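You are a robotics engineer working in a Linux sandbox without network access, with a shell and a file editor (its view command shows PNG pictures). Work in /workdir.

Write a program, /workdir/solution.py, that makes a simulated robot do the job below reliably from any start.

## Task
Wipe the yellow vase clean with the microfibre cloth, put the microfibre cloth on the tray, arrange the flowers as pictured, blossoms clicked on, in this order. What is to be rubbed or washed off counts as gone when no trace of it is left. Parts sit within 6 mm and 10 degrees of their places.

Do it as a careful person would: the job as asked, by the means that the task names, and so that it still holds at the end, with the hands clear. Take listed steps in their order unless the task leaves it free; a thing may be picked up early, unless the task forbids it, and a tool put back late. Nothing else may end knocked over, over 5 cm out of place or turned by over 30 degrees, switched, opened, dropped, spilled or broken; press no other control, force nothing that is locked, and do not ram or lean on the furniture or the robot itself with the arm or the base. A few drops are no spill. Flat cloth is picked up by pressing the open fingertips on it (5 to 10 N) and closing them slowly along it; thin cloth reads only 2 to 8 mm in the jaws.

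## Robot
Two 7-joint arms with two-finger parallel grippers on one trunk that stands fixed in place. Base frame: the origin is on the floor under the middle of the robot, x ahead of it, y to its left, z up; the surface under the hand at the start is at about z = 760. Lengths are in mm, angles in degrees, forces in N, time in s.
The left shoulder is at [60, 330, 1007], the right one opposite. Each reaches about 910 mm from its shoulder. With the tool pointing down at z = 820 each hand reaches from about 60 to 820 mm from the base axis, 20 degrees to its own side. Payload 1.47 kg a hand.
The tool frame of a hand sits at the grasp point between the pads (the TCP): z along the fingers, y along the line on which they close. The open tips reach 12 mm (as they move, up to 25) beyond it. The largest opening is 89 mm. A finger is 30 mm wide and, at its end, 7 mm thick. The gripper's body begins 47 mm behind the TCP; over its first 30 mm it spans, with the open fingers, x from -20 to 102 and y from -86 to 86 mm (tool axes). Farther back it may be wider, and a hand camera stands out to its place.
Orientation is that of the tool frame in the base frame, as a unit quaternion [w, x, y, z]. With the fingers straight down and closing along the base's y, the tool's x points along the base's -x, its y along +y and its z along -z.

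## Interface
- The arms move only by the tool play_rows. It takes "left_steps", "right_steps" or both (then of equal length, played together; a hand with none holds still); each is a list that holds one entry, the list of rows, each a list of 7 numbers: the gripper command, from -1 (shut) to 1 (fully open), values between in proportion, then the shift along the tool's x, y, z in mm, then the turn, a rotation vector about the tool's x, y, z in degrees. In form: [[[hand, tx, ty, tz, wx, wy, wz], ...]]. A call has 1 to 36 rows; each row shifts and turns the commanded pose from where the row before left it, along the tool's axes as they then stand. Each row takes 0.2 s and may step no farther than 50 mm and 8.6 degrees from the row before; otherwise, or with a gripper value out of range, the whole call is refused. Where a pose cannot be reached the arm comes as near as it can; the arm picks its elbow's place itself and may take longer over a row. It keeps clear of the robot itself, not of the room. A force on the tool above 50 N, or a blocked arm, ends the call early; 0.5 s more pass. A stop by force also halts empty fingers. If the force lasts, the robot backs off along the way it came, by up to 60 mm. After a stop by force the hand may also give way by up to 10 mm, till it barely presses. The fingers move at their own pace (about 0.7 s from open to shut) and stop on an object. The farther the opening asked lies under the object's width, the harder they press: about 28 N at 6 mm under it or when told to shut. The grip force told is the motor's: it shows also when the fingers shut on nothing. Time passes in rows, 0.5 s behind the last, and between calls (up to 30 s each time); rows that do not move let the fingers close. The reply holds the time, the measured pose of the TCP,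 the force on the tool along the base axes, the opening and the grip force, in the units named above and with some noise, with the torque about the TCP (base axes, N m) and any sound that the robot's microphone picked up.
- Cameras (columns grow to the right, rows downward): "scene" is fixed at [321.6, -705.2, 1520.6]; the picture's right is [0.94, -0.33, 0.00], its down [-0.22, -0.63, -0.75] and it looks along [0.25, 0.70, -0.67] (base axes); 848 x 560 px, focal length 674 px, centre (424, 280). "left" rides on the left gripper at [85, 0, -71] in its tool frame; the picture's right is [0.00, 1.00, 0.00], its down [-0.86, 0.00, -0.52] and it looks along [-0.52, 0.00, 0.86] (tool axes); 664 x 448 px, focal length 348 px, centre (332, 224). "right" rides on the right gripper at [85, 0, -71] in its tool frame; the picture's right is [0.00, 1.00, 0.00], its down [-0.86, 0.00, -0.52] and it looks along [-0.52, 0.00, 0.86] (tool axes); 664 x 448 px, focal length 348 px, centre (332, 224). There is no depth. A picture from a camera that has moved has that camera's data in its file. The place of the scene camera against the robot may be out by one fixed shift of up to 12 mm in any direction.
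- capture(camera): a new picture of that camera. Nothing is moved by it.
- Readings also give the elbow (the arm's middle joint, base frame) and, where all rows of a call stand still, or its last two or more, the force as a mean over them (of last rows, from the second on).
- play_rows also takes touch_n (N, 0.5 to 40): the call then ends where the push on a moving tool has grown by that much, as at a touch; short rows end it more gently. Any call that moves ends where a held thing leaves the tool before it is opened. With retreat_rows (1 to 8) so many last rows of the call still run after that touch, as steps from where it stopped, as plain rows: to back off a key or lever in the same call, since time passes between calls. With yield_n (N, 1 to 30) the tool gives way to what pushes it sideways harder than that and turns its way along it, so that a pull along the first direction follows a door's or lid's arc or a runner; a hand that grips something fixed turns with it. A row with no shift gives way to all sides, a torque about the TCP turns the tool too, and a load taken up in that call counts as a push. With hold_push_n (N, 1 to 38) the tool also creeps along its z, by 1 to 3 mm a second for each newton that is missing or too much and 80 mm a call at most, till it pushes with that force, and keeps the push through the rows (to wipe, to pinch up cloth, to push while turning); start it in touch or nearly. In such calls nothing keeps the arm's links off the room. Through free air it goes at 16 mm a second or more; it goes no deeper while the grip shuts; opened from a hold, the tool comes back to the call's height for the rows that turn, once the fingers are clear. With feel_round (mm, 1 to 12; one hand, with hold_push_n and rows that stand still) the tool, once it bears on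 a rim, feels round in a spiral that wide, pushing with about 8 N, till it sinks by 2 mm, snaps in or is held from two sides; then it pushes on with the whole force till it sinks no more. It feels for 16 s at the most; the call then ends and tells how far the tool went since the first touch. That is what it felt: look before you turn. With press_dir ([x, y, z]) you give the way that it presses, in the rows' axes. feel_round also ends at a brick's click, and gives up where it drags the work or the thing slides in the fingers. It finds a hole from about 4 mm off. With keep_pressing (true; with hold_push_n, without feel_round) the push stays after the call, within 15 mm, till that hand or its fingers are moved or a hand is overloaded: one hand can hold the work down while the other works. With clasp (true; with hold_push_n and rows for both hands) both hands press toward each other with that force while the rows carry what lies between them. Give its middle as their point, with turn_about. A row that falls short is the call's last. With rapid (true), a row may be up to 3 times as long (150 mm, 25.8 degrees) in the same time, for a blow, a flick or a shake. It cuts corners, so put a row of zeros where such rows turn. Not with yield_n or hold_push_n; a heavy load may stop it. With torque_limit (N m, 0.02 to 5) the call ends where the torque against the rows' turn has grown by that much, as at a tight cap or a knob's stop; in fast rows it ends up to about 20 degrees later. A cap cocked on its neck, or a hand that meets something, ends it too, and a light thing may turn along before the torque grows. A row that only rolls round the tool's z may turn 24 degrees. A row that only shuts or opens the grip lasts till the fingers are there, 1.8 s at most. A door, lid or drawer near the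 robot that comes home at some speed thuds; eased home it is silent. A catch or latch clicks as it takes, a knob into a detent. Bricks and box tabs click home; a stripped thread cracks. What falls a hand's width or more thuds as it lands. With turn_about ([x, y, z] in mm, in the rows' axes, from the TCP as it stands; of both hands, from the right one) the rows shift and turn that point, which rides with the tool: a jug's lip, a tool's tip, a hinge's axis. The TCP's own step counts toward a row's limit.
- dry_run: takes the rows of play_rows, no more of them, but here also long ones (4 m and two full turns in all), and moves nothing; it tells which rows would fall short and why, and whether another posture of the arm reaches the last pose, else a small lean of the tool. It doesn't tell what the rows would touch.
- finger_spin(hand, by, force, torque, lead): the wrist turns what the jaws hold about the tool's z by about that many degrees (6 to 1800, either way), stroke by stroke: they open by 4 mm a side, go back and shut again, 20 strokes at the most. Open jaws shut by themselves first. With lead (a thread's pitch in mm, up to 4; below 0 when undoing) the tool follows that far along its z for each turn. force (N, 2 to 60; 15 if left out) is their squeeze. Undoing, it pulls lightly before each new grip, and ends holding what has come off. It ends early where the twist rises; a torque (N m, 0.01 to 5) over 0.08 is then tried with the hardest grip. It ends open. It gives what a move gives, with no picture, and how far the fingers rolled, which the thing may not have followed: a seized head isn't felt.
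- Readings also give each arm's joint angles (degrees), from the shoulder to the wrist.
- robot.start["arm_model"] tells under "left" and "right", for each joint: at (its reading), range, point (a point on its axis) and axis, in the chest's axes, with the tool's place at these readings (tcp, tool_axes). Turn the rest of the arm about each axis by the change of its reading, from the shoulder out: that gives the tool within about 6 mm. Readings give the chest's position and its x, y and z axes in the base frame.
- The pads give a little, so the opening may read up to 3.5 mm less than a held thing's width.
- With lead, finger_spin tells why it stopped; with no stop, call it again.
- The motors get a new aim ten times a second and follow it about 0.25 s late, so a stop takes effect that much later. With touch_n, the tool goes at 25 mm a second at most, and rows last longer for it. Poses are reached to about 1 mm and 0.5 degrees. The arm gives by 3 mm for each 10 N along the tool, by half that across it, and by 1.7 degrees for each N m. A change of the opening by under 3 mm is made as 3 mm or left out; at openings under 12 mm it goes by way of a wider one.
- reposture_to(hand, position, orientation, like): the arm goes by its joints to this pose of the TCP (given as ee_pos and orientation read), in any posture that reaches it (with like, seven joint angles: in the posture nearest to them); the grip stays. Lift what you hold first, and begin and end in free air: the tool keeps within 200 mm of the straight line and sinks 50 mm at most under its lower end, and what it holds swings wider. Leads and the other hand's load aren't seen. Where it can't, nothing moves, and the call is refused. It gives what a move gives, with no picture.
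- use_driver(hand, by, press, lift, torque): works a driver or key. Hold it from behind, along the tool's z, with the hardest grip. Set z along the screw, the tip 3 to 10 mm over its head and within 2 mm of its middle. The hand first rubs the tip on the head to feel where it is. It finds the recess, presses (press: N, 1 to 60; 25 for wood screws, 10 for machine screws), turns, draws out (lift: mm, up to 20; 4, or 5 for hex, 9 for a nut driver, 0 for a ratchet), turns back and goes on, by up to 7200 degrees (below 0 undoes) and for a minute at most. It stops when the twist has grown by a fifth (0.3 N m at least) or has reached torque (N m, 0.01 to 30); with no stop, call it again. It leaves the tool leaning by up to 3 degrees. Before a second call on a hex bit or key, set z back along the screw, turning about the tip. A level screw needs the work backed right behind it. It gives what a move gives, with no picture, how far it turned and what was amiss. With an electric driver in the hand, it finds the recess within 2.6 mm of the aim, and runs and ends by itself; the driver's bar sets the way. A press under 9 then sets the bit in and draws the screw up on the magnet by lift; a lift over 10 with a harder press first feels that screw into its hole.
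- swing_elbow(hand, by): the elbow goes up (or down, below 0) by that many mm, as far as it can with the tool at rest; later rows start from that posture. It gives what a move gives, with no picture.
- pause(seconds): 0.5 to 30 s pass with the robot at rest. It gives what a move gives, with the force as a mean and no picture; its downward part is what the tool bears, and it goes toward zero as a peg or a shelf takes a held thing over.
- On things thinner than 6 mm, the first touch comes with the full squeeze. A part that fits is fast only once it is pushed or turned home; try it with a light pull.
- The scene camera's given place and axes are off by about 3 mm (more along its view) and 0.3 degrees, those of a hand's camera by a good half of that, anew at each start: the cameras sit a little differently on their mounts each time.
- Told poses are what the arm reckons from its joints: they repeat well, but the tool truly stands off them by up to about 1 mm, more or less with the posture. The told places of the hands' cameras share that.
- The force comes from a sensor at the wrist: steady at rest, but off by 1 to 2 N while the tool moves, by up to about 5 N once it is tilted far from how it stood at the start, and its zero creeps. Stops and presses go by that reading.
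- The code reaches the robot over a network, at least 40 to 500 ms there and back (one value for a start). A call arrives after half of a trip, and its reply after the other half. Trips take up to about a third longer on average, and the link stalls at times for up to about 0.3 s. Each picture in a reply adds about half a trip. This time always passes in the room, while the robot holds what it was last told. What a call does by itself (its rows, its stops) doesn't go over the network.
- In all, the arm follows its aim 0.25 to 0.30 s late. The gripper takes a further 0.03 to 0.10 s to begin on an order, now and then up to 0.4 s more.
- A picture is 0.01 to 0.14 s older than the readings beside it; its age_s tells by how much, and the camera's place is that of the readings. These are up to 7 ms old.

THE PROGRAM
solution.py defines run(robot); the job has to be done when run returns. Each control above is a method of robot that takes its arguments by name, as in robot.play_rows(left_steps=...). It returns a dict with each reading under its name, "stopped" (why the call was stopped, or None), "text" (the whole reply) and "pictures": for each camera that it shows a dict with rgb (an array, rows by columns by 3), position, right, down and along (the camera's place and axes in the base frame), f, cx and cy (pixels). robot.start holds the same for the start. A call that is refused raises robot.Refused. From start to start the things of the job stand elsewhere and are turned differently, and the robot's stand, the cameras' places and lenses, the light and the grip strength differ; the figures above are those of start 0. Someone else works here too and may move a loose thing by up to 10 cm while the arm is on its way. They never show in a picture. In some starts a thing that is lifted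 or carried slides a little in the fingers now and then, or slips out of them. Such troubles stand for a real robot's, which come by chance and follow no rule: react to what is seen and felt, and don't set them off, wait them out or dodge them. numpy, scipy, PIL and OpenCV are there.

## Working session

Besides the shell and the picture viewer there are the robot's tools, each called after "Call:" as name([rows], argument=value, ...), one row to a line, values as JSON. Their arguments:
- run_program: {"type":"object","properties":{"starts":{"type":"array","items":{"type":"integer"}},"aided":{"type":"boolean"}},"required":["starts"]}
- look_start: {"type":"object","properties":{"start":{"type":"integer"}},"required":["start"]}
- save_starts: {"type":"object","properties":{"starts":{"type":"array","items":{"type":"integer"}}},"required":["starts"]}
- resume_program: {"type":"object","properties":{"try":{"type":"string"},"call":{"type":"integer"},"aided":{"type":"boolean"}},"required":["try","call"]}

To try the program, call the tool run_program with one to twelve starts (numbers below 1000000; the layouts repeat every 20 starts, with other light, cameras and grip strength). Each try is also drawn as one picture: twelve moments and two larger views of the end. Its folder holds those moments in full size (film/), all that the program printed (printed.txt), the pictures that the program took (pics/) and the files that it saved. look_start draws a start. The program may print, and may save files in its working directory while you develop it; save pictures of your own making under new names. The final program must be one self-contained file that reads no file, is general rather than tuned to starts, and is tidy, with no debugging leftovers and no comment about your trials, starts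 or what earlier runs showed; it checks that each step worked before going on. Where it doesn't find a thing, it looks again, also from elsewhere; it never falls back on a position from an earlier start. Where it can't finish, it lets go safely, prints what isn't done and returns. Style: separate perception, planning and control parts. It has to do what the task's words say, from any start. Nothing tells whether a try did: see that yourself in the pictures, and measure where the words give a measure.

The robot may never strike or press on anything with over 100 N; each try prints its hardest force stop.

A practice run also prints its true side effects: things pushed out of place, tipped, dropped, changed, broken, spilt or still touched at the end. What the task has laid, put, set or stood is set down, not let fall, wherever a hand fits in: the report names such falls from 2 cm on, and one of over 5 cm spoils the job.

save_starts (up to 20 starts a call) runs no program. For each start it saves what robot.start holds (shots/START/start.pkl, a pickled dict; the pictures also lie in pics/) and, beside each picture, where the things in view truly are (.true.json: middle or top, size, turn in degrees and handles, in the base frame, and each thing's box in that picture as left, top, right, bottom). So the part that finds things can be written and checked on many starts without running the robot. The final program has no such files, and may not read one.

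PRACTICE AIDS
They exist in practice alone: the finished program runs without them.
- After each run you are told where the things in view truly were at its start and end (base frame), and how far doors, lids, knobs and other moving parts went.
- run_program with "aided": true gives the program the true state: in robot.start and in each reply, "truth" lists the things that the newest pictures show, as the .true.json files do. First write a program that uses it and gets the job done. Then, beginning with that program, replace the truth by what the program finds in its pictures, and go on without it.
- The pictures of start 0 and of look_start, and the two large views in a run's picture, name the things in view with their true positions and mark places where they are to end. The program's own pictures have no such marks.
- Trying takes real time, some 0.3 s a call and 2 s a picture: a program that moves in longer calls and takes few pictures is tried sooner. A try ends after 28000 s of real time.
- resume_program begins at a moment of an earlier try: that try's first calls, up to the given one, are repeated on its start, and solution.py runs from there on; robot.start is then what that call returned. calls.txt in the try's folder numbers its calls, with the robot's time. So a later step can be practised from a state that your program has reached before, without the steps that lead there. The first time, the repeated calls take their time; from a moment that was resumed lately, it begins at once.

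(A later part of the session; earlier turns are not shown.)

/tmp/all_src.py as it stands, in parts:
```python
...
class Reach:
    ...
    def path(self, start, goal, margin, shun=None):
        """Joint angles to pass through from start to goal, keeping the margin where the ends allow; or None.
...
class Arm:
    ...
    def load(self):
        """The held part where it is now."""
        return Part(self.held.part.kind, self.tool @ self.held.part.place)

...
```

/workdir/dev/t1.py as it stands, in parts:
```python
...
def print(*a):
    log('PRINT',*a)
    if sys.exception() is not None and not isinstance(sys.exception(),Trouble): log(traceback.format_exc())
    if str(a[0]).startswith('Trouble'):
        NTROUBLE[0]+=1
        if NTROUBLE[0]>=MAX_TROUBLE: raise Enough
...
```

```bash
cd /workdir; for d in runs/029_start*; do echo "== $d"; grep -E "PRINT|ENOUGH|Traceback|SEEK|NUDGE|SHOVE|DROP|END" $d/log.txt | cut -c1-200 | head -20; done
```

```text
== runs/029_start2004
 949.8  2898 PRINT Done.
 949.8  2898 END
== runs/029_start2005
 464.9  1866 PRINT Trouble: the sprig does not find its seat.
 631.1  2254 PRINT Trouble: the pink blossom has slipped out of the left hand.
 631.7  2255 PRINT Trouble: the left arm was stopped: stopped (left hand): the held thing left the tool; the commanded pose is now the measured one.
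 926.0  2832 PRINT Done.
 926.0  2832 END
== runs/029_start2008
 956.3  2874 PRINT Done.
 956.3  2874 END
== runs/029_start2012
 749.4  2577 SEEK 3
1175.4  3424 PRINT Done.
1175.4  3424 END
== runs/029_start2014
 927.4  2693 PRINT Trouble: the pink blossom does not find its seat.
 938.1  2720 SEEK 4
1094.4  3015 PRINT Done.
1094.4  3015 END
== runs/029_start2017
 912.6  2736 PRINT Done.
 912.6  2736 END
== runs/029_start2019
 864.6  2730 PRINT Done.
 864.6  2730 END
== runs/029_start602
 426.4   977 PRINT Trouble: the sprig has slipped out of the left hand.
 702.7  1616 ENOUGH
 702.7  1616 END
== runs/029_start604
 670.7  1481 ENOUGH
 670.7  1481 END
== runs/029_start609
 409.6   887 PRINT Trouble: the sprig has slipped out of the left hand.
 812.5  1778 ENOUGH
 812.5  1778 END
```

```bash
cd /workdir; cat dev/build.sh; wc src/*.py; python dev/lint.py
```

```text
#!/bin/bash
# build.sh [dev files...]
cd /workdir/src; out=${OUT:-/workdir/solution.py}
cat [a-h]_*.py > $out
for f in "$@"; do echo >> $out; cat /workdir/dev/$f >> $out; done
python -m py_compile $out && wc -l $out
   144    568   4416 src/a_head.py
   128    997   6390 src/b_shapes.py
   729   4795  38346 src/c_see.py
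   246   1522  13076 src/d_plan.py
   608   4439  35905 src/e_scene.py
   140    675   6681 src/f_arm.py
   185   1079   9905 src/g_cell.py
   575   2864  27281 src/h_job.py
  2755  16939 142000 total
```

```bash
cd /workdir; cat src/h_job.py
```

```text
# =============================================================================
# Control: wiping the vase
# =============================================================================
class Wiper:
    """Wipes the vase with one hand while the other one holds it, and lays the cloth on the tray."""

    MARK, TRACE = 40.0, 5.0  # mm2 of stain that count as a mark, and as a trace of one

    def __init__(self, cell):
        self.cell, self.clean, self.cloth_away = cell, False, False
        self.turned = 0.0   # how far the vase has been turned
        self.wiped = None   # the mark as it lay before that
        self.passes = 0

    def advance(self):
        """Do the next thing that is left of the wiping."""
        for arm in self.cell.arms.values():
            if arm.held:
                return self.lay_cloth(arm)
        if self.clean:
            back = np.clip(wrap(VASE_FRONT - self.wiped.azimuth), -20, 20) - self.turned if self.wiped else 0.0
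            return self.turn_vase(back) if abs(back) > 1 else self.check_cloth()
        mark = self.find_trace() if self.passes else self.inspect()
        self.clean = mark is None
        if mark:
            self.wiped = self.wiped or replace(mark, azimuth=mark.azimuth - self.turned)
            hold, start, wipe = self.cell.planner().wipe(mark)
            turning = wrap(wipe.facing - mark.azimuth)
            return self.turn_vase(turning) if abs(turning) > 1 else self.rub(hold, start, wipe)
        return None

    def watch_vase(self, views, azimuth):
        """Add a view of the vase from about that side, and find the vase in the views."""
        cell, scene = self.cell, self.cell.scene
        arm = cell.face(origin(scene.vase) + 75 * Z, azimuth, 45, 230)
        if arm:
            views.append(cell.look(arm, origin(scene.vase)))
            place, score = find_vase(views, origin(scene.vase))
            if score < FAINT:
                raise Lost("the vase is not where it was seen")
            scene.vase = place

    def inspect(self):
        """Look at the vase from one side after the other till a whole mark shows; gives that mark."""
        views, mark = [], None
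        for offset in (25, -25, 70, -70, 125, -125, 180):
            self.watch_vase(views, (self.wiped.azimuth + self.turned if self.wiped else 180.0) + offset)
            mark, seen = find_mark(views, self.cell.scene.vase, self.MARK)
            if mark and len(views) > 1 and covered(seen, mark):
                break
        return mark

    def find_trace(self):
        """What is left of the mark that was wiped, or None."""
        views, mark = [], replace(self.wiped, azimuth=self.wiped.azimuth + self.turned)
        for offset in (20, -20, 0, 45, -45):
            self.watch_vase(views, mark.azimuth + offset)
            trace, seen = find_mark(views, self.cell.scene.vase, self.TRACE, mark)
            if len(views) > 1 and covered(seen, mark):
                return trace
        raise Trouble("the wiped spot is not seen")

    def hold_vase(self, arm, plan):
        """Take the vase by its rim."""
        cell, scene = self.cell, self.cell.scene
        cell.travel(arm, plan.joints)
        place, score = fit([cell.look(arm, origin(scene.vase))], VASE_LOOK, scene.vase, (2, 2, 0, 0, 0, 0))
        if score < FAINT:
            raise Lost("the vase is not where it was seen")
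        tool, scene.vase = shifted(plan.tool, origin(place) - origin(scene.vase)), place
        arm.go(backed(tool, 25))
        if arm.touch(tool, 5, step=5):
            raise Lost("the hand meets the vase too soon")
        if not VASE_RIM_WIDTHS[0] < arm.grip(0) < VASE_RIM_WIDTHS[1]:
            self.let_go(arm)
            raise Lost("the vase's rim is not in the fingers")

    @staticmethod
    def let_go(arm):
        arm.grip(FULL_OPENING)
        arm.refuge = backed(arm.aim, HOVER)
        arm.go(arm.refuge)

    def turn_vase(self, turning):
        """Turn the vase where it stands."""
        cell = self.cell
        for share in (1, 0.5, 0.25):
            plan = cheapest(cell.planner().rim(side, share * turning) for side in SIDES)
            if plan:
                break
        else:
            raise Trouble("the vase cannot be turned")
        arm = cell.call(plan.side)
        arm.grip(FULL_OPENING)
        self.hold_vase(arm, plan)
        axis, start = pose(origin(cell.scene.vase)), arm.tool
        try:
            arm.go(*(axis @ turn(Z, np.linspace(0, share * turning, 11)[1:]) @ inverse(axis) @ arm.aim))
        finally:
            self.turned += azimuth_of(carry(pose(axes=arm.tool[:3, :3] @ start[:3, :3].T), X))
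            self.let_go(arm)

    def rub(self, hold, start, wipe):
        """Rub over the mark with the cloth, harder at each pass, while the other hand holds the vase."""
        cell, height = self.cell, wipe.mark.height
        hand, keeper = cell.call(start.side), cell.arms[hold.side]
        keeper.grip(FULL_OPENING)
        self.pinch_cloth(hand)
        cell.travel(hand, start.joints)
        self.hold_vase(keeper, hold)
        try:
            wipe.foot = origin(cell.scene.vase)
            hand.go(wipe.ready(), wipe.tool(0, height, 38))
            if not hand.touch(wipe.tool(0, height, 0), 3, step=5):
                raise Trouble("the cloth does not meet the vase")
            offset = dot(origin(hand.tool) - origin(wipe.tool(0, height, 0)), heading(wipe.facing, 15))
            depth, self.passes = min(3 + 2 * self.passes, 9), self.passes + 1
            if not hand.move(*wipe.strokes((-1, 0, 1), offset - depth),
                             *wipe.strokes((0.5, 1.5, -0.5, -1.5, 0), offset - depth - 2),
                             wipe.tool(0, height, offset + 20), hand.refuge):
                raise Trouble(f"the wiping hand was stopped: {hand.stopped}")
        finally:
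            cell.withdraw(hand)
            self.let_go(keeper)

    def pinch_cloth(self, arm):
        cell, scene = self.cell, self.cell.scene
        arm.grip(BY_FOLD.opening)
        for _ in range(5):
            if scene.cloth is None:
                break
            toward = unit((arm.kinematics.points[0] - scene.cloth) * (1, 1, 0))
            points = scene.cloth + np.outer((0, 12, 24), toward) + (scene.ground.height(scene.cloth) - TABLE_Z) * Z
            plan = cell.planner().cloth(arm.side, points)
            if plan is None:
                raise Trouble("the cloth is out of reach")
            cell.travel(arm, plan.joints)
            before, scene.cloth = scene.cloth, find_cloth([cell.look(arm, scene.cloth)])
            if scene.cloth is None or norm(scene.cloth - before) > 12:
                continue
            arm.go(shifted(plan.tool, 22 * Z))
            if arm.touch(shifted(plan.tool, -16 * Z), 4, step=5):
                commands = [*(2 * np.linspace(52, 4, 7) / FULL_OPENING - 1), -1]
                arm.play([[command, 0, 0, 0, 0, 0, 0] for command in commands], hold_push_n=7)
                arm.command, arm.aim = -1.0, arm.tool
                arm.go(arm.refuge)
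                if BY_FOLD.widths[0] < arm.opening < BY_FOLD.widths[1]:
                    arm.held, scene.cloth = Held(Part("cloth", pose(30 * Z)), BY_FOLD), None
                    return
            arm.go(arm.refuge, opening=BY_FOLD.opening)
        raise Lost("the cloth is not picked up")

    def lay_cloth(self, arm):
        cell, scene = self.cell, self.cell.scene
        points = carry(scene.ground.tray, np.array([(-15, 0, 5), (-30, 15, 5), (-50, 30, 5), (-75, 45, 5)], float))
        plan = cell.planner().cloth(arm.side, points)
        if plan is None:
            raise Trouble("the tray is out of reach")
        cell.travel(cell.call(arm.side), plan.joints)
        arm.go(shifted(plan.tool, 22 * Z), step=30)
        arm.touch(shifted(plan.tool, -5 * Z), 3, step=5)
        scene.cloth = origin(arm.release().place) * (1, 1, 0) + TABLE_Z * Z
        arm.go(arm.refuge)

    def check_cloth(self):
        """Make sure that the cloth lies on the tray, and pick it up if it does not."""
        cell, scene = self.cell, self.cell.scene
        arm = cell.face(origin(scene.ground.tray), 170, 65, 330)
        scene.cloth = find_cloth([cell.look(arm)]) if arm else scene.cloth
        if scene.cloth is None:
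            raise Lost("the cloth is not seen")
        self.cloth_away = scene.ground.on_tray(scene.cloth, CLOTH_RADIUS)
        if not self.cloth_away:
            plan = cheapest(cell.planner().cloth(side, scene.cloth[None]) for side in SIDES)
            if plan is None:
                raise Trouble("the cloth is out of reach")
            self.pinch_cloth(cell.call(plan.side))


# =============================================================================
# Control: building the posy
# =============================================================================
class Florist:
    """Mounts the holder, the sprigs and the blossoms."""

    def __init__(self, cell):
        self.cell = cell
        self.unheard = set()  # tubes whose blossoms were pressed on without a click

    def advance(self, kind, tube):
        """Do the next thing that brings a part of that kind to its tube."""
        cell = self.cell
        arm = next((arm for arm in cell.arms.values() if arm.held), None)
        if arm is None:
            return self.pick(kind, tube)
        arm.held.rounds += 1
        use = arm.held.grip.use if arm.held.part.kind == kind and arm.held.misses < 3 and arm.held.rounds < 7 else None
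        if use == "pass":
            plan = cell.planner().show(arm.side, arm.held, tube)
            if plan:
                return self.hand_over(arm, plan, tube)
        elif use == "mount":
            plan = cell.planner().put(arm.side, arm.held, tube)
            if plan:
                cell.travel(cell.call(arm.side), plan.joints)
                return {"holder": self.seat, "sprig": self.plant}.get(kind, self.click)(arm, plan, tube)
        return self.set_down(arm)

    def pick(self, kind, tube):
        """Take up the handiest part of that kind, unless a closer look calls for another plan."""
        cell, scene = self.cell, self.cell.scene
        parts = [part for part in scene.loose if part.kind == kind]
        first = cell.planner().fetch(parts, tube) if parts else None
        if first is None:
            raise Lost(f"no {NAMES[kind]} is seen within reach")
        arm, part = cell.call(first.side), first.part
        arm.grip(first.grip.opening)
        cell.travel(arm, first.joints)
        ahead = carry(inverse(arm.aim), part.middle())[0] - 5
        cell.relocate(cell.peek(arm, part.middle(), [(ahead, 45), (ahead, -45)]), part)
        part.visits += 1
        plan, wary = cell.planner().fetch([part], tube), part.visits < 4
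        if plan is None or (wary and (plan.side != arm.side or arm.error(backed(plan.tool, HOVER)) > 80)):
            return
        arm = cell.call(plan.side)
        if plan.grip is not first.grip or plan.side != first.side:
            arm.grip(plan.grip.opening)
        cell.travel(arm, plan.joints)
        if wary and has_gone(cell.look(arm, part.middle()), part):
            return
        for other in scene.loose:  # the fingers may disturb them
            other.views = []
        scene.misses.append(plan.tool)
        self.close_in(arm, plan.tool, plan.grip.graze)
        if plan.grip is BY_TIPS:
            return self.shove(arm, part, plan.way)
        arm.seize(part, plan.grip)
        scene.misses.pop()
        scene.loose.remove(part)
        arm.refuge = shifted(arm.aim, lift_of(part))
        arm.go(arm.refuge, step=20)

    @staticmethod
    def close_in(arm, tool, deeper=0.0):
        """Bring the fingers to the tool pose by a part, and if they can so much deeper."""
        if arm.touch(backed(tool, -deeper), 4, step=5):
            if dot(origin(tool) - origin(arm.tool), axis_of(tool)) > 3:
                raise Trouble(f"the {arm.side} fingers meet something on their way")
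            arm.move(backed(arm.aim, 1))

    @staticmethod
    def shove(arm, part, way):
        """Push the part along with the shut fingertips that stand behind it."""
        start = arm.aim
        arm.touch(shifted(start, way), 5, step=5)
        part.place, part.views = shifted(part.place, 0.8 * (origin(arm.aim) - origin(start))), []
        clear = shifted(arm.aim, -5 * unit(way))
        arm.refuge = backed(clear, HOVER)
        arm.go(clear, arm.refuge, step=20)

    def hand_over(self, giver, showing, tube):
        """Pass the sprig to the other hand, which takes it by the bud; if that fails, lay it down."""
        cell, taker = self.cell, giver.partner
        cell.park(taker)
        cell.travel(giver, showing.joints)
        taker.grip(FULL_OPENING)
        try:
            for views in cell.flanks([taker], giver.load().place, (5, 25), giver):
                sprig = find_shown(views, giver.load(), giver.held.grip, axis_of(giver.tool, 1))
                if sprig.score > SURE:
                    break
            else:
                raise Trouble("the bud is not made out in the hand")
            giver.held.part.place = inverse(giver.tool) @ sprig.place
            planner = cell.planner()
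            plan = planner.take(taker.side, sprig.place, giver.kinematics.obstacles(giver.joints, giver.held.leaving()),
                                planner.lean_costs(taker.side, "sprig", tube))
            if plan is None:  # it has to be shown in another way
                return
            taker.grip(BY_BUD.opening)
            cell.travel(taker, plan.joints)
            self.close_in(taker, plan.tool)
            taker.seize(sprig, BY_BUD)
        except Trouble:
            cell.withdraw(taker)
            self.set_down(giver)
            raise
        giver.release()
        taker.refuge, giver.refuge = taker.aim, backed(giver.aim, HOVER)
        giver.go(giver.refuge)

    def set_down(self, arm):
        """Set what the hand holds on a free spot of the table."""
        cell = self.cell
        if arm.held.part.kind in BLOSSOM_LOOKS:
            part = find_held([cell.look(arm)], arm.held.part, arm.held.grip)
            arm.held.part = part if part.score > CLEAR else arm.held.part
        plan = cell.planner().rest(arm.side, arm.held)
        if plan is None:
            raise Trouble(f"there is no room to set the {NAMES[arm.held.part.kind]} down")
        cell.travel(cell.call(arm.side), plan.joints)
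        arm.go(shifted(plan.tool, 14 * Z))
        arm.touch(shifted(plan.tool, -6 * Z), 2.5, step=3)
        cell.scene.loose.append(arm.release())
        arm.go(backed(arm.aim, 40), arm.refuge)

    def study(self, arm, target, offsets):
        """Measure how the part sits in the waiting hand; gives views of the target with that part blanked out."""
        for _ in range(3):
            views = self.cell.peek(arm, target, offsets)
            part = find_held(views, arm.held.part, arm.held.grip)
            if not has_slid(views[0], views[-1], part):
                break
        if part.score < CLEAR:
            self.set_down(arm)
            raise Trouble(f"the {NAMES[part.kind]} is not made out in the hand")
        arm.held.part = replace(part, views=views[-1:])
        return past_load(views, part)

    def aim_at(self, arm, plan, tube):
        """The tool pose that mounts the part as it now sits, or None if that is far from the planned one."""
        seats = self.cell.scene.seats(arm.held.part.kind, tube)
        if arm.held.part.kind != "holder":
            seats = seats[0] @ turn(Z, np.arange(360.0))
        tool = nearest(seats @ inverse(arm.held.part.place), plan.tool)
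        near = norm(origin(tool) - origin(plan.tool)) < 20 and norm(turn_between(tool, plan.tool)) < 10
        return tool if near else None

    def seat(self, arm, plan, tube):
        """Set the holder into the vase."""
        cell, scene = self.cell, self.cell.scene
        views = self.study(arm, origin(scene.vase) + 100 * Z, 55 * CROSS)
        place, score = strongest([fit(views, VASE_LOOK, scene.vase, (3, 3, 0, 0, 0, 0)),
                                  find_vase(views, origin(scene.vase))])
        if score < FAINT:
            raise Lost("the vase is not where it was seen")
        scene.vase = fit(views, MOUTH_LOOK, place, (3, 3, 0, 0, 0, 0))[0]
        tool = self.aim_at(arm, plan, tube)
        if tool is None:
            return
        self.feel_in(arm, tool, tool @ arm.held.part.place, PLUG_SINKS, 4 * PROBES[1:], 4.0)
        holder = arm.release()
        arm.refuge = backed(arm.aim, HOVER)
        arm.go(arm.refuge)
        holder = refit_part(cell.peek(arm, holder.middle(), 40 * CROSS[::2]), holder)
        if holder.score < CLEAR:
            raise Lost("the holder is not seen in the vase")
        if abs(origin(holder.place)[2] - TABLE_Z - HOLDER_SEAT) > 9 or angle_between(axis_of(holder.place), Z) > 7:
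            scene.loose.append(holder)
            raise Trouble("the holder does not sit straight")
        scene.put_holder(holder.place)

    def feel_in(self, arm, tool, seat, depth, offsets, force, early=0.0):
        """Bring a peg and its hole together along the seat's axis; tells whether they came quite home at once.

        At the tool pose they are home, so deep inside each other. The sideways offsets are tried in turn.
        Pictures tell least about the line of sight, so the aim moves along that line by as much as the
        hole's rim is met early.
        """
        part, out, hold = arm.held.part, axis_of(seat), inverse(seat) @ tool
        sight = unit(origin(tool @ CAMERA_IN_TOOL) - origin(tool @ part.place))
        for probe, offset in enumerate(offsets @ frame(np.zeros(3), out, axis_of(tool, 0))[:3, :2].T):
            seat = shifted(seat, sight * early / max(dot(sight, out), 0.5))
            arm.go(shifted(seat @ hold, (depth + 9) * out))
            view = self.cell.look(arm)
            if has_slid(part.views[-1], view, part):
                break
            if part.kind in BLOSSOM_LOOKS:  # its seat is a sprig, which each touch may tip in its tube
                swayed = find_swayed(past_load([view], part), seat)
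                if norm(origin(swayed) - origin(seat)) < 4:
                    seat = swayed
                elif probe:  # it is too far off to go by one picture
                    break
            home = shifted(seat @ hold, offset)
            start = shifted(home, (depth + 5) * out)
            arm.go(start)
            met = arm.touch(shifted(home, -(5 + depth / 4) * out), force, step=force)  # a light touch needs short rows
            short = dot(origin(arm.tool) - origin(home), out)
            if met and short < min(depth / 2, 8):
                return probe == 0 and abs(short) < 2.2
            arm.move(start, step=20)
            if not met:
                break
            early = (short - depth) * (abs(short - depth) < 10)
        arm.held.misses += 1
        raise Trouble(f"the {NAMES[part.kind]} does not find its seat")

    def plant(self, arm, plan, tube):
        """Stick the sprig's stem into its tube."""
        cell, scene = self.cell, self.cell.scene
        if not cell.follow_posy(self.study(arm, origin(scene.holder), 55 * CROSS), CLEAR):
            raise Lost("the holder is not where it was seen")
        tool, seat = self.aim_at(arm, plan, tube), scene.seats("sprig", tube)[0]
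        if tool is None:
            return
        self.feel_in(arm, tool, seat, SPRIG_SINKS - 1, 2.5 * (PROBES if arm.held.misses else PROBES[:2]), 3.0)
        arm.release()
        scene.sprigs[tube] = inverse(scene.holder) @ seat
        arm.refuge = backed(arm.aim, 40)
        arm.go(arm.refuge)
        self.review(arm, [tube])

    def click(self, arm, plan, tube):
        """Press the blossom onto the peg of its sprig."""
        cell, scene = self.cell, self.cell.scene
        views = self.study(arm, carry(scene.sprig(tube).place, BUD_TOP * Z), 35 * CROSS)
        if arm.held.misses or not self.follow(views, tube):
            self.seek(tube)
            cell.travel(arm, plan.joints)
        tool, sprig = self.aim_at(arm, plan, tube), scene.sprig(tube).place
        if tool is None:
            return
        arm.heard = ""
        home = self.feel_in(arm, tool, sprig, PEG_SINKS, 1.2 * PROBES, 2.0, PEG_EARLY)
        clicked = self.press_home(arm, tube, (15, 18))
        if not (clicked or home):  # it may rest beside the peg
            arm.held.misses += 1
            raise Trouble(f"the {NAMES[arm.held.part.kind]} does not click")
        arm.release()
        scene.blossoms.add(tube)
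        arm.refuge = backed(arm.aim, 40)
        arm.go(arm.refuge)
        self.review(arm, [tube])
        if not clicked:
            self.nudge(tube)

    def press_home(self, arm, tube, forces):
        """Press on the blossom with one force after the other; tells whether it has clicked."""
        scene = self.cell.scene
        # Aimed at the vase's belly, the push tips neither the holder nor the vase.
        push = origin(scene.vase) + 55 * Z - carry(scene.sprig(tube).place, BUD_TOP * Z)
        for force in forces:
            if "snap" not in arm.heard:
                arm.press(force, push)
        return "snap" in arm.heard

    def nudge(self, tube):
        """Press a blossom that has not clicked with the shut fingertips, which cannot slide on it."""
        cell = self.cell
        self.unheard.add(tube)
        plan = cheapest(cell.planner().nudge(side, tube) for side in SIDES)
        if plan:
            arm = cell.call(plan.side)
            cell.travel(arm, plan.joints)
            arm.grip(0)
            arm.heard = ""
            arm.go(backed(plan.tool, 4))
            if arm.touch(backed(plan.tool, -14), 2, step=2) and self.press_home(arm, tube, (20, 26)):
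                self.unheard.remove(tube)
            arm.go(arm.refuge)
            self.review(arm, [tube])

    def follow(self, views, tube, look=BUD_LOOK, least=SURE_OF_BUD):
        """Whether the views show the blossom of that tube in its place, or else its bud; notes how the sprig leans."""
        scene = self.cell.scene

        def find():
            seat = scene.seats("sprig", tube)[0]
            if tube in scene.blossoms:
                return find_crowned(views, blossom_colour(tube), seat)
            return find_planted(views, look, seat, least)

        place = find()
        if place is None and self.cell.follow_posy(views):
            place = find()
        if place is not None:
            scene.sprigs[tube] = inverse(scene.holder) @ place
        return place is not None

    def seek(self, tube):
        """Look from other places for what was last mounted in the tube; strike it off if it is not there."""
        cell, scene = self.cell, self.cell.scene
        arms = [arm for arm in cell.arms.values() if arm.held] or cell.arms.values()
        for views in cell.flanks(arms, scene.sprig(tube).place, (50, 70) if tube in scene.blossoms else (5, 25)):
            if self.follow(views, tube, TOP_LOOK, SURE):
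                return
        if tube in scene.blossoms:
            scene.blossoms.remove(tube)
        else:
            del scene.sprigs[tube]
        raise Lost("a flower is not seen in its place")

    def review(self, arm, tubes):
        """Make sure of what was last mounted in the tubes: from the waiting hand, and then from elsewhere."""
        target = np.mean([carry(self.cell.scene.sprig(tube).place, BUD_TOP * Z) for tube in tubes], axis=0)
        views = self.cell.peek(arm, target, 35 * CROSS[:3]) if arm else []
        for tube in tubes:
            if not (views and self.follow(views, tube)):
                self.seek(tube)


# =============================================================================
# Control: the job
# =============================================================================
class Job:
    """Takes the steps in their order, and recovers from troubles as long as there is hope."""

    def __init__(self, robot):
        self.cell = Cell(robot)
        self.wiper, self.florist = Wiper(self.cell), Florist(self.cell)
        self.lost, self.checked = True, False

    def next_step(self):
        """The name of the first step that is not done and the call that takes it further, or None."""
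        if not self.wiper.cloth_away:
            return "wiping", self.wiper.advance
        for step in self.cell.scene.steps_left():
            return step, lambda: self.mount(*step)
        return None if self.checked else ("check", self.check)

    def mount(self, kind, tube):
        idle = not any(arm.held for arm in self.cell.arms.values())
        seen = any(part.kind == kind and part.score > SURE for part in self.cell.scene.loose)
        if idle and not seen and self.cell.fresh != kind:
            self.cell.survey()  # what lay over the part may be gone by now
        self.florist.advance(kind, tube)

    def check(self):
        """Look whether all still holds."""
        scene = self.cell.scene
        arm = self.cell.face(carry(scene.sprig(0).place, BUD_TOP * Z), 180, 70, 200)
        self.florist.review(arm, sorted(scene.blossoms))
        self.wiper.check_cloth()
        self.checked = self.wiper.cloth_away

    def put_down(self, arm):
        if arm.held:
            (self.wiper.lay_cloth if arm.held.grip is BY_FOLD else self.florist.set_down)(arm)

    def work(self):
        calls, troubles = collections.Counter(), collections.Counter()
        while self.next_step():
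            name, advance = self.next_step()
            calls[name] += 1
            if calls[name] > 45 or troubles[name] > 12:
                return
            try:
                for arm in self.cell.arms.values():
                    self.cell.withdraw(arm)
                if self.lost or calls[name] % 12 == 0:
                    for arm in self.cell.arms.values():
                        self.put_down(arm)
                    self.cell.survey()
                    self.lost = False
                advance()
            except Exception as trouble:  # one that is not foreseen calls for a new survey too
                print(f"Trouble: {trouble}.")
                self.lost |= isinstance(trouble, Lost) or not isinstance(trouble, Trouble)
                troubles[name] += 1

    def finish(self):
        """Put down whatever a hand still holds and take the hands away."""
        for arm in self.cell.arms.values():
            for _ in range(3):
                try:
                    self.cell.withdraw(arm)
                    self.put_down(arm)
                    self.cell.park(arm)
                    break
                except Exception as trouble:
                    print(f"Trouble: {trouble}.")

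    def report(self):
        scene = self.cell.scene
        left = ["wiping the vase"] * (not self.wiper.clean) + ["the cloth on the tray"] * (not self.wiper.cloth_away)
        left += [f"mounting a {NAMES[kind]}" for kind, _ in scene.steps_left()] if scene else ["the posy"]
        left += [f"the click of a {NAMES[blossom_colour(tube)]}" for tube in self.florist.unheard]
        print("Not done: " + "; ".join(left) + "." if left else "Done.")


def run(robot):
    job = Job(robot)
    job.work()
    job.finish()
    job.report()
```

```bash
cd /workdir; ls runs/029_start2005 | head -20; grep -v "#" runs/029_start2005/log.txt | awk '$1>150 && $1<480' | cut -c1-220 | head -120
```

```text
calls.txt
film
film.png
fits.pkl
log.txt
pics
printed.txt
shot000.pkl
shot001.pkl
shot002.pkl
shot003.pkl
shot004.pkl
shot005.pkl
shot006.pkl
shot007.pkl
shot008.pkl
shot009.pkl
shot010.pkl
shot011.pkl
shot012.pkl
 159.8  1153   touch -> True 17.15 
 163.1  1179 FIND_TRACE
 168.7  1190   find_trace -> None
 168.7  1190 TURN_VASE 73.83
 172.7  1199   fit2 hold_vase VASE_LOOK 1@17 0.52 d [4.7, -4.2, 0.0] [4.7, -4.2, 0.0] err [3.2 0.7 0. ] tilt 0/0
 175.3  1202   touch -> False 0.65 
 181.8  1216   turn_vase -> 2.1
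 181.8  1216 CHECK_CLOTH
 183.8  1221 PICK holder None
 183.8  1221   pick -> l tube36 c0.4 [325, -121, 827] t1 a0
 193.8  1241   relocate -> fit3 holder 0.76 [ 323. -118.  791.] err [-0.6  2.2  2.8] tilt 1/0
 193.8  1241   pick -> l tube36 c0.3 [323, -118, 829] t1 a0
 199.0  1251   touch -> False 0.64 
 200.2  1253   seize -> left tube 13.3
 204.0  1264 SEAT None l  c0.2 [493, 222, 948] t0 
 212.7  1291   fit4 find_held Pholder 5@27 0.65 d [-0.4, -0.4, 0.4] [0.0, -0.6, 0.4] err [-1.7  1.6  2.4] tilt 1/1
 212.7  1292   fit5 seat VASE_LOOK 5@27 0.56 d [-0.6, 2.2, 0.0] [-0.6, 2.2, 0.0] err [-1.4  4.8  0. ] tilt 0/0
 212.7  1292   fit6 seat MOUTH_LOOK 5@27 0.48 d [-0.3, -5.1, 0.0] [-0.3, -5.1, 0.0] no truth
 218.4  1306   touch -> True 12.44 
 218.4  1306   feel_in -> True
 223.7  1319   fit7 seat Pholder 3@31 0.77 d [-0.7, -0.1, -0.1] [-0.5, -0.7, -0.2] err [-1.   1.5  2. ] tilt 1/0
 223.7  1319 PICK sprig 0
 223.7  1319   pick -> l bud30 c0.3 [520, -77, 903] t8 a0
 233.3  1339   fit8 find_standing BUD_LOOK 3@34 0.71 d [4.2, 3.6, 0.6] [3.0, 2.9, 0.5] err [0.1 1.  0. ] tilt 8/8
 233.3  1339   relocate -> fit9 sprig 0.71 [523. -66. 831.] err [0.1 1.  0. ] tilt 8/8
 233.3  1339   pick -> l bud30 c0.2 [521, -75, 898] t8 a0
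 238.8  1348   touch -> False 0.26 
 239.8  1351   seize -> left bud 11.3
 242.7  1358 PLANT 0 l  c0.2 [493, 220, 1037] t0 
 251.4  1382   fit10 find_held STEM_LOOK 5@40 0.47 d [-2.1, -0.1, 0.0] [-0.6, 0.0, 0.0] err [-0.1 -0.4  7.1] tilt 1/1
 259.0  1407   fit11 find_held STEM_LOOK 5@45 0.44 d [-0.3, -0.0, 0.2] [0.2, 0.0, 0.2] err [-0.1  0.7  7.1] tilt 0/0
 259.0  1408   fit12 near Pholder 5@45 0.80 d [0.8, -0.4, -0.2] [0.8, -0.4, -0.2] err [-0.4  1.5  1.8] tilt 0/0
 265.3  1423   touch -> True 16.87 
 265.3  1423   feel_in -> False
 272.4  1440   fit13 find_planted BUD_LOOK 4@50 0.73 d [0.4, -0.6, -1.1] [-2.7, 3.8, -1.3] err [0.4 0.2 0.6] tilt 3/2
 272.4  1440 PICK sprig 1
 272.4  1441   pick -> l bud30 c1.8 [272, 90, 790] t61 a20
 280.8  1455   relocate -> fit14 sprig 0.69 [318. 134. 775.] err [-0.4 -1.6  2.8] tilt 80/81
 280.8  1456   pick -> l bud30 c1.8 [271, 88, 793] t61 a20
 285.6  1463   touch -> False 0.61 
 286.9  1466   seize -> left bud 11.7
 292.8  1477 PLANT 1 l  c0.4 [528, 271, 1008] t32 
 300.0  1497   fit15 find_held STEM_LOOK 5@58 0.59 d [-1.1, 0.1, 1.0] [1.4, -1.1, 0.1] err [-1.3  2.7  0.4] tilt 20/19
 300.0  1499   fit16 near Pholder 5@58 0.57 d [-1.6, 0.4, 0.2] [-1.6, 0.4, 0.2] err [-2.   1.9  2.1] tilt 0/0
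 306.5  1512   touch -> True 10.61 
 306.5  1512   feel_in -> True
 313.6  1526   fit17 find_planted BUD_LOOK 4@63 0.74 d [-0.8, -1.1, -1.6] [1.7, 3.6, -3.6] err [-0.5  2.2 -0.6] tilt 23/23
 313.6  1526 PICK sprig 2
 313.6  1527   pick -> r stem22 c2.1 [663, -82, 788] t0 a82
 327.2  1548   relocate -> fit18 sprig 0.71 [645. -55. 772.] err [-0.7 -1.1 -0.4] tilt 81/81
 327.2  1548   pick -> r stem22 c2.1 [664, -82, 787] t0 a81
 332.4  1556   touch -> False 1.29 
 333.6  1558   seize -> right stem 4.7
 335.0  1561 HAND_OVER r  c1.0 [508, -231, 861] t22 
 338.7  1568   flank -> l  c2.3 [504, -118, 972] t32 
 347.1  1587   fit19 find_shown TOP_LOOK 3@70 0.65 d [0.5, -0.8, -0.4] [0.8, -1.7, 1.2] err [-0.4 -1.5  0.3] tilt 59/60
 347.1  1587   fit20 find_shown TOP_LOOK 3@70 0.65 d [0.4, -0.7, -0.5] [0.8, -1.7, 1.2] err [-0.5 -1.5  0.3] tilt 59/60
 358.2  1607   touch -> False 0.56 
 359.2  1609   seize -> left bud 11.3
 369.9  1630 PLANT 2 l  c0.3 [447, 258, 1008] t20 
 377.0  1649   fit21 find_held STEM_LOOK 5@75 0.55 d [-2.9, -0.1, 0.3] [0.8, -0.6, 0.4] err [-0.3 -0.6 -1.4] tilt 20/20
 377.0  1650   fit22 near Pholder 5@75 0.64 d [1.3, -0.7, 0.0] [1.3, -0.7, 0.0] err [0.3 1.2 2.1] tilt 0/0
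 383.6  1664   touch -> True 7.89 
 383.6  1664   feel_in -> False
 389.6  1682   fit23 find_planted BUD_LOOK 4@80 0.71 d [0.7, -0.9, -1.2] [-1.5, 3.1, -2.9] err [-0.5 -0.1  0.9] tilt 22/23
 389.6  1682 PICK sprig 4
 389.6  1683   pick -> r stem22 c2.5 [436, -138, 798] t0 a88
 401.0  1702   relocate -> fit24 sprig 0.72 [ 463. -156.  777.] err [ 0.4 -0.4  0.4] tilt 87/87
 401.0  1702   pick -> r stem22 c3.2 [436, -138, 799] t0 a87
 406.1  1711   touch -> False 0.77 
 407.1  1714   seize -> right stem 4.7
 408.3  1718 HAND_OVER r  c1.4 [541, -73, 863] t27 
 414.6  1733   flank -> l  c3.0 [496, 24, 936] t69 
 427.5  1768   fit25 find_shown TOP_LOOK 4@88 0.60 d [-0.9, -1.0, -3.3] [-3.6, 0.4, -3.3] err [-1.6 -0.9 -2.8] tilt 60/61
 427.5  1768   fit26 find_shown TOP_LOOK 4@88 0.60 d [-0.9, -1.0, -3.3] [-3.6, 0.4, -3.2] err [-1.6 -0.9 -2.8] tilt 60/61
 438.6  1793   touch -> False 0.79 
 439.9  1796   seize -> left bud 11.7
 450.2  1822 PLANT 4 l  c0.2 [539, 181, 1009] t20 
 455.1  1840   fit27 find_held STEM_LOOK 4@92 0.52 d [-3.4, 0.3, 0.2] [0.6, -0.1, 0.3] err [-1.1  0.2 -2.2] tilt 19/20
 455.1  1841   fit28 near Pholder 4@92 0.65 d [1.9, 0.0, -0.3] [1.9, 0.0, -0.3] err [0.2 1.2 1.7] tilt 0/0
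 459.6  1852   touch -> True 38.3 
 464.0  1864   touch -> True 38.5 
 464.9  1866 PRINT Trouble: the sprig does not find its seat.
 467.0  1871 PLANT 4 l  c0.1 [541, 180, 1009] t21 
 472.2  1888   fit29 find_held STEM_LOOK 4@98 0.52 d [-0.3, 0.6, -0.2] [-0.6, 0.3, -0.2] err [0.9 0.3 0.8] tilt 20/21
 472.2  1889   fit30 near Pholder 4@98 0.64 d [0.3, 1.3, -0.1] [0.3, 1.3, -0.1] err [0.5 0.5 1.6] tilt 0/0
 478.4  1906   touch -> True 11.91 
 478.4  1906   feel_in -> True
```

```bash
cd /workdir; cat > /tmp/hy.py <<'E'
import pickle,sys,glob,os
run,start=sys.argv[1:3]
d=f'runs/{run}_start{start}'
fs=sorted(glob.glob(d+'/shot*.pkl'))
last=None
for f in fs:
    s=pickle.load(open(f,'rb'))
    if f==fs[0]: print(type(s), s.keys() if isinstance(s,dict) else '')
    tr=s.get('truth') if isinstance(s,dict) else None
    if not tr: continue
    row=[]
    for t in tr:
        n=t.get('name','')
        if 'holder' in n or 'vase' in n:
            row.append((n[:12],[round(x) for x in t.get('centre',t.get('middle',[0]))],t.get('turn',t.get('yaw'))))
    if row and row!=last: print(os.path.basename(f),row); last=row
E
python /tmp/hy.py 029 2005 | cut -c1-200 | awk 'NR<3 || NR%4==0' | head -60; cat dev/t1.py | head -60
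```

```text
<class 'dict'> dict_keys(['position', 'right', 'down', 'along', 'f', 'cx', 'cy', 'age_s', 'rgb', 'truth', 'cam', 'read'])
shot000.pkl [('yellow vase', [488, 224, 832], -88.0), ('stem holder', [324, -120, 788], -66.0)]
shot015.pkl [('yellow vase', [490, 222, 832], -160.0), ('stem holder', [324, -120, 788], -66.0)]
shot025.pkl [('yellow vase', [494, 220, 832], -87.0), ('stem holder', [439, 220, 977], -44.0)]
shot029.pkl [('yellow vase', [494, 220, 832], -87.0), ('stem holder', [494, 218, 910], -40.0)]
shot100.pkl [('yellow vase', [494, 220, 832], -87.0), ('stem holder', [494, 221, 910], -38.0)]
shot184.pkl [('yellow vase', [494, 220, 832], -87.0), ('stem holder', [494, 222, 910], -37.0)]
import os,sys,traceback
START=int(os.getcwd().split('start')[-1]); FITS=[]; SPY=[None]; NTROUBLE=[0]
np.set_printoptions(suppress=True,precision=1)
_vi,_vw=View.__init__,View.within
def _init(s,p,pieces): _vi(s,p,pieces); s.shot=NSHOT[0]-1; s.base=pose()
def _within(s,place): v=_vw(s,place); v.base=place; return v
_vs=View.shared_with
def _shared(s,views): v=_vs(s,views); v.extra=[w.shot for w in views]; return v
View.__init__,View.within,View.shared_with=_init,_within,_shared
def lookname(look):
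    if look is STEM_LOOK: return 'STEM_LOOK'
    if look.colour in('pink','white') and look.reach==120: return 'P'+look.colour
    for n,d in (('P',PART_LOOKS),('H',HELD_LOOKS)):
        for k,v in d.items():
            if v is look: return n+k
    return next((k for k,v in globals().items() if v is look and k.endswith('_LOOK')),'?')
def vs_truth(kind,place):
    n={'white':'white b','vase':'yellow'}.get(kind,kind); T=things(SPY[0],n)
    c=carry(place,PART_MIDDLES.get(kind,72)*Z)
    if not T: return 'no truth'
    t=min(T,key=lambda t:norm(c-t['centre'])); return 'err %s tilt %.0f/%s'%(c-t['centre'],angle_between(axis_of(place),Z),t.get('tilt'))
def record(who,views,look,place,out,a,k):
    n=lookname(look); kind={'TOP_LOOK':'sprig','BUD_LOOK':'sprig','STEM_LOOK':'sprig','VASE_LOOK':'vase'}.get(n,n[1:])
    FITS.append(dict(who=who,look=n,shots=[(v.shot,v.base) for v in views],extra=getattr(views[0],'extra',[]),before=place,after=out[0],score=out[1],args=a,kw=k)); pickle.dump(FITS,open('fits.pkl','wb'))
    top={'sprig':111,'holder':50}.get(kind,22)
    log('  fit%d'%(len(FITS)-1),who,n,'%d@%d'%(len(views)+len(FITS[-1]['extra']),views[-1].shot),'%.2f'%out[1],'d',origin(out[0])-origin(place),carry(out[0],top*Z)-carry(place,top*Z),vs_truth(kind,views[-1].base@out[0]))
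_fit,_track=fit,track
def fit(views,look,place,*a,**k):
    out=_fit(views,look,place,*a,**k); who=sys._getframe(1).f_code.co_name
    if who=='refit_part': who=sys._getframe(2).f_code.co_name
    if who in('near','seat','hold_vase','follow') and views: record(who,views,look,place,out,a,k)
    return out
def track(views,look,place,*a,**k):
    out=_track(views,look,place,*a,**k); record(sys._getframe(1).f_code.co_name,views,look,place,out,a,k); return out
def spy_on(cls,name,before=None,after=None):
    f=cls.__dict__[name]; static=isinstance(f,staticmethod); f=f.__func__ if static else f
    def g(*a,**k):
        if before: log(name.upper(),*before(*a,**k))
        r=f(*a,**k)
        if after: log(' ',name,'->',*after(r,*a,**k))
        return r
    setattr(cls,name,staticmethod(g) if static else g)
def show(p): return '%s %.2f %s %s'%(p.kind,p.score,p.middle().round(),vs_truth(p.kind,p.place))
def show_plan(p): return (p.side[0],p.grip.name+str(p.grip.opening) if p.grip else '','c%.1f'%p.cost,origin(p.tool).round().astype(int).tolist(),'t%.0f'%angle_between(axis_of(p.tool),-Z),'a%.0f'%angle_between(axis_of(p.tool),-axis_of(p.part.place)) if p.part else '') if p else ('none',)
spy_on(Cell,'survey',lambda s:(),lambda r,s:['%s %.2f'%(p.kind[:2],p.score) for p in s.scene.loose])
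def _rel(r,s,views,part):
    FITS.append(dict(who='relocate',look='P'+part.kind,shots=[(v.shot,v.base) for v in views],before=part.place,after=part.place,score=part.score)); pickle.dump(FITS,open('fits.pkl','wb'))
    return 'fit%d'%(len(FITS)-1),show(part)
spy_on(Cell,'relocate',None,_rel)
spy_on(Planner,'pick',None,lambda r,*a:show_plan(r))
spy_on(Florist,'pick',lambda s,*a:a); spy_on(Florist,'hand_over',lambda s,g,a,b:show_plan(a)); spy_on(Florist,'seek',lambda s,t:(t,)); spy_on(Planner,'flank',None,lambda r,*a,**k:show_plan(r)); spy_on(Florist,'set_down',lambda s,a:(a.side,))
for n in('seat','plant','click'): spy_on(Florist,n,lambda s,arm,plan,tube:(tube,)+show_plan(plan))
spy_on(Arm,'seize',None,lambda r,s,p,g:(s.side,g.name,s.opening))
spy_on(Arm,'touch',None,lambda r,s,goal,force,**k:(r,norm(origin(goal)-origin(s.tool)),s.heard))
spy_on(Arm,'press',None,lambda r,s,force,*a,**k:(force,origin(s.tool),s.heard))
spy_on(Florist,'nudge',lambda s,t:(t,)); spy_on(Job,'check',lambda s:())
for n in('inspect','find_trace'): spy_on(Wiper,n,lambda s:(),lambda r,s:(r,))
spy_on(Wiper,'turn_vase',lambda s,t:(t,),lambda r,s,t:(s.turned,))
for n in('rub','pinch_cloth','lay_cloth','check_cloth'): spy_on(Wiper,n,lambda s,*a:())
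spy_on(Florist,'shove',lambda a,p,w:(a.side,p.kind,w)); spy_on(Florist,'feel_in',None,lambda r,*a:(r,))
```

```bash
cd /workdir; grep -n "def seats" -A22 src/e_scene.py; grep -n "def put_holder" -A14 src/e_scene.py; grep -n "def follow_posy" -A25 src/g_cell.py
```

```text
84:    def seats(self, kind, tube):
85-        """The poses in which a part is mounted, one for each way that it may be turned."""
86-        if kind == "holder":
87-            return pose(origin(self.vase) + HOLDER_SEAT * Z) @ turn(Z, HOLDER_YAW + np.arange(4) * 90.0)
88-        rolls = turn(Z, np.arange(0, 360, 15))
89-        if kind == "sprig":
90-            return self.holder @ HOLDER_MOUTHS[tube] @ pose(-SPRIG_SINKS * Z) @ rolls
91-        return self.sprig(tube).place @ pose(BUD_TOP * Z) @ rolls
92-
93-    def fixed(self):
94-        """All obstacles but the loose parts and the cloth."""
95-        return ground_obstacles(self.ground) + vase_obstacles(self.vase) + part_obstacles(self.mounted())
96-
97-    def soft(self):
98-        """The loose parts and the cloth as obstacles."""
99-        half = (CLOTH_RADIUS, CLOTH_RADIUS, CLOTH_HEIGHT)
100-        cloth = [] if self.cloth is None else [box(pose(), self.cloth, half)]
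101-        return part_obstacles(self.loose) + Obstacles(boxes=cloth, floor=0.0)
102-
103-    def obstacles(self):
104-        return self.fixed() + self.soft()
105-
106-    def spots_for(self, kind, step, around=None, radius=150.0):
58:    def put_holder(self, place):
59-        """Note that the holder sits in the vase at that place."""
60-        self.holder = frame(origin(place), Z, axis_of(place, 0))
61-        self.vase = pose(origin(place) * (1, 1, 0) + TABLE_Z * Z)
62-
63-    def sprig(self, tube):
64-        return Part("sprig", self.holder @ self.sprigs[tube])
65-
66-    def blossom(self, tube):
67-        return Part(blossom_colour(tube), self.sprig(tube).place @ pose(BUD_TOP * Z))
68-
69-    def flowers(self):
70-        return [self.sprig(tube) for tube in self.sprigs] + [self.blossom(tube) for tube in self.blossoms]
71-
72-    def mounted(self):
134:    def follow_posy(self, views, least=SURE):
135-        """Find the holder in the vase anew; tells whether it was found. A small shift counts from that agreement on."""
136-        scene = self.scene
137-
138-        def near(holder):
139-            flowers = part_pieces(replace(scene, holder=holder).flowers())
140-            return track(blanked(views, flowers), HOLDER_LOOK, holder, (2.5, 2.5, 1, 0, 0, 3), 25)
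141-
142-        place, score = near(scene.holder)
143-        if score < SURE:
144-            for part in find_parts(views, "holder", spots(4, origin(scene.vase), 130) + HOLDER_SEAT * Z, 1):
145-                seat = origin(part.place) * (1, 1, 0) + origin(scene.holder) * Z
146-                other = near(nearest(frame(seat, Z, axis_of(part.place, 0)) @ turn(Z, (0, 90, 180, 270)), scene.holder))
147-                place, score = other if other[1] > score + 0.1 else (place, score)
148-        if score > (CLEAR if norm(origin(place) - origin(scene.holder)) > 10 else least):
149-            scene.put_holder(place)
150-        return score > CLEAR
151-
152-    def relocate(self, views, part):
153-        """Find the loose part anew in close views, at its place or nearby."""
154-        scene = self.scene
155-        others = [other for other in scene.loose if other is not part and other.score > CLEAR
156-                  and norm(other.middle() - part.middle()) > 15]
157-        stand, score = fit(views, STAND_LOOK, scene.ground.stand, (4, 4, 0, 0, 0, 1.5))
158-        if score > SURE:
159-            scene.ground.stand = stand
```

```bash
cd /workdir; grep -n "HOLDER_YAW\|VASE_FRONT" src/*.py; for r in 028 029; do for d in runs/${r}_start2*; do s=${d##*start}; echo -n "$r $s: "; python /tmp/hy.py $r $s 2>/dev/null| grep -o "stem holder', \[[0-9]*, -\?[0-9]*, 9[0-9]*\], -\?[0-9.]*" | awk -F', ' '{printf "%s/%s ", $4,$5}' | tr -d ']' | cut -c1-200; echo; done; done
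```

```text
src/b_shapes.py:12:HOLDER_YAW = 45.0            # the leaflet shows the tubes on the diagonals ...
src/b_shapes.py:13:VASE_FRONT = 174.0           # ... of a vase whose marked side has this azimuth
src/e_scene.py:87:            return pose(origin(self.vase) + HOLDER_SEAT * Z) @ turn(Z, HOLDER_YAW + np.arange(4) * 90.0)
src/h_job.py:21:            back = np.clip(wrap(VASE_FRONT - self.wiped.azimuth), -20, 20) - self.turned if self.wiped else 0.0
028 2000: 
028 2001: 
028 2002: 
028 2003: 
028 2004: 
028 2006: 
028 2007: 
028 2009: 
028 2011: 
028 2014: 
029 2004: 976/-45.0 967/-45.0 976/-45.0 986/-45.0 976/-45.0 936/-44.0 910/-44.0 910/-44.0 910/-48.0 910/-47.0 910/-49.0 910/-49.0 910/-49.0 910/-49.0 910/-49.0 910/-49.0 910/-49.0 910/-49.0 

029 2005: 977/-44.0 978/-44.0 977/-44.0 977/-44.0 977/-44.0 938/-40.0 910/-40.0 910/-39.0 910/-40.0 910/-39.0 910/-38.0 910/-37.0 910/-37.0 910/-37.0 910/-37.0 910/-37.0 

029 2008: 979/135.0 970/135.0 979/135.0 989/135.0 980/135.0 940/136.0 910/136.0 910/136.0 910/136.0 910/136.0 910/135.0 910/136.0 910/135.0 910/136.0 910/135.0 910/135.0 

029 2012: 979/-133.0 979/-133.0 979/-133.0 979/-133.0 979/-133.0 941/-134.0 910/-134.0 910/-134.0 910/-133.0 910/-134.0 910/-133.0 910/-133.0 910/-133.0 

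029 2014: 979/135.0 980/135.0 980/135.0 979/135.0 979/135.0 940/135.0 910/135.0 910/135.0 910/137.0 910/138.0 910/137.0 910/137.0 910/137.0 910/137.0 910/137.0 910/137.0 910/137.0 910/137.0 910/136.0 

029 2017: 981/135.0 980/135.0 980/135.0 980/135.0 980/135.0 941/135.0 910/135.0 910/136.0 910/135.0 910/134.0 910/135.0 910/137.0 910/138.0 910/138.0 910/138.0 910/138.0 

029 2019: 979/-135.0 980/-135.0 979/-135.0 979/-135.0 979/-135.0 938/-135.0 910/-135.0 910/-135.0 910/-136.0 910/-135.0 910/-136.0 910/-134.0 910/-134.0 910/-134.0 910/-134.0 910/-134.0 
```

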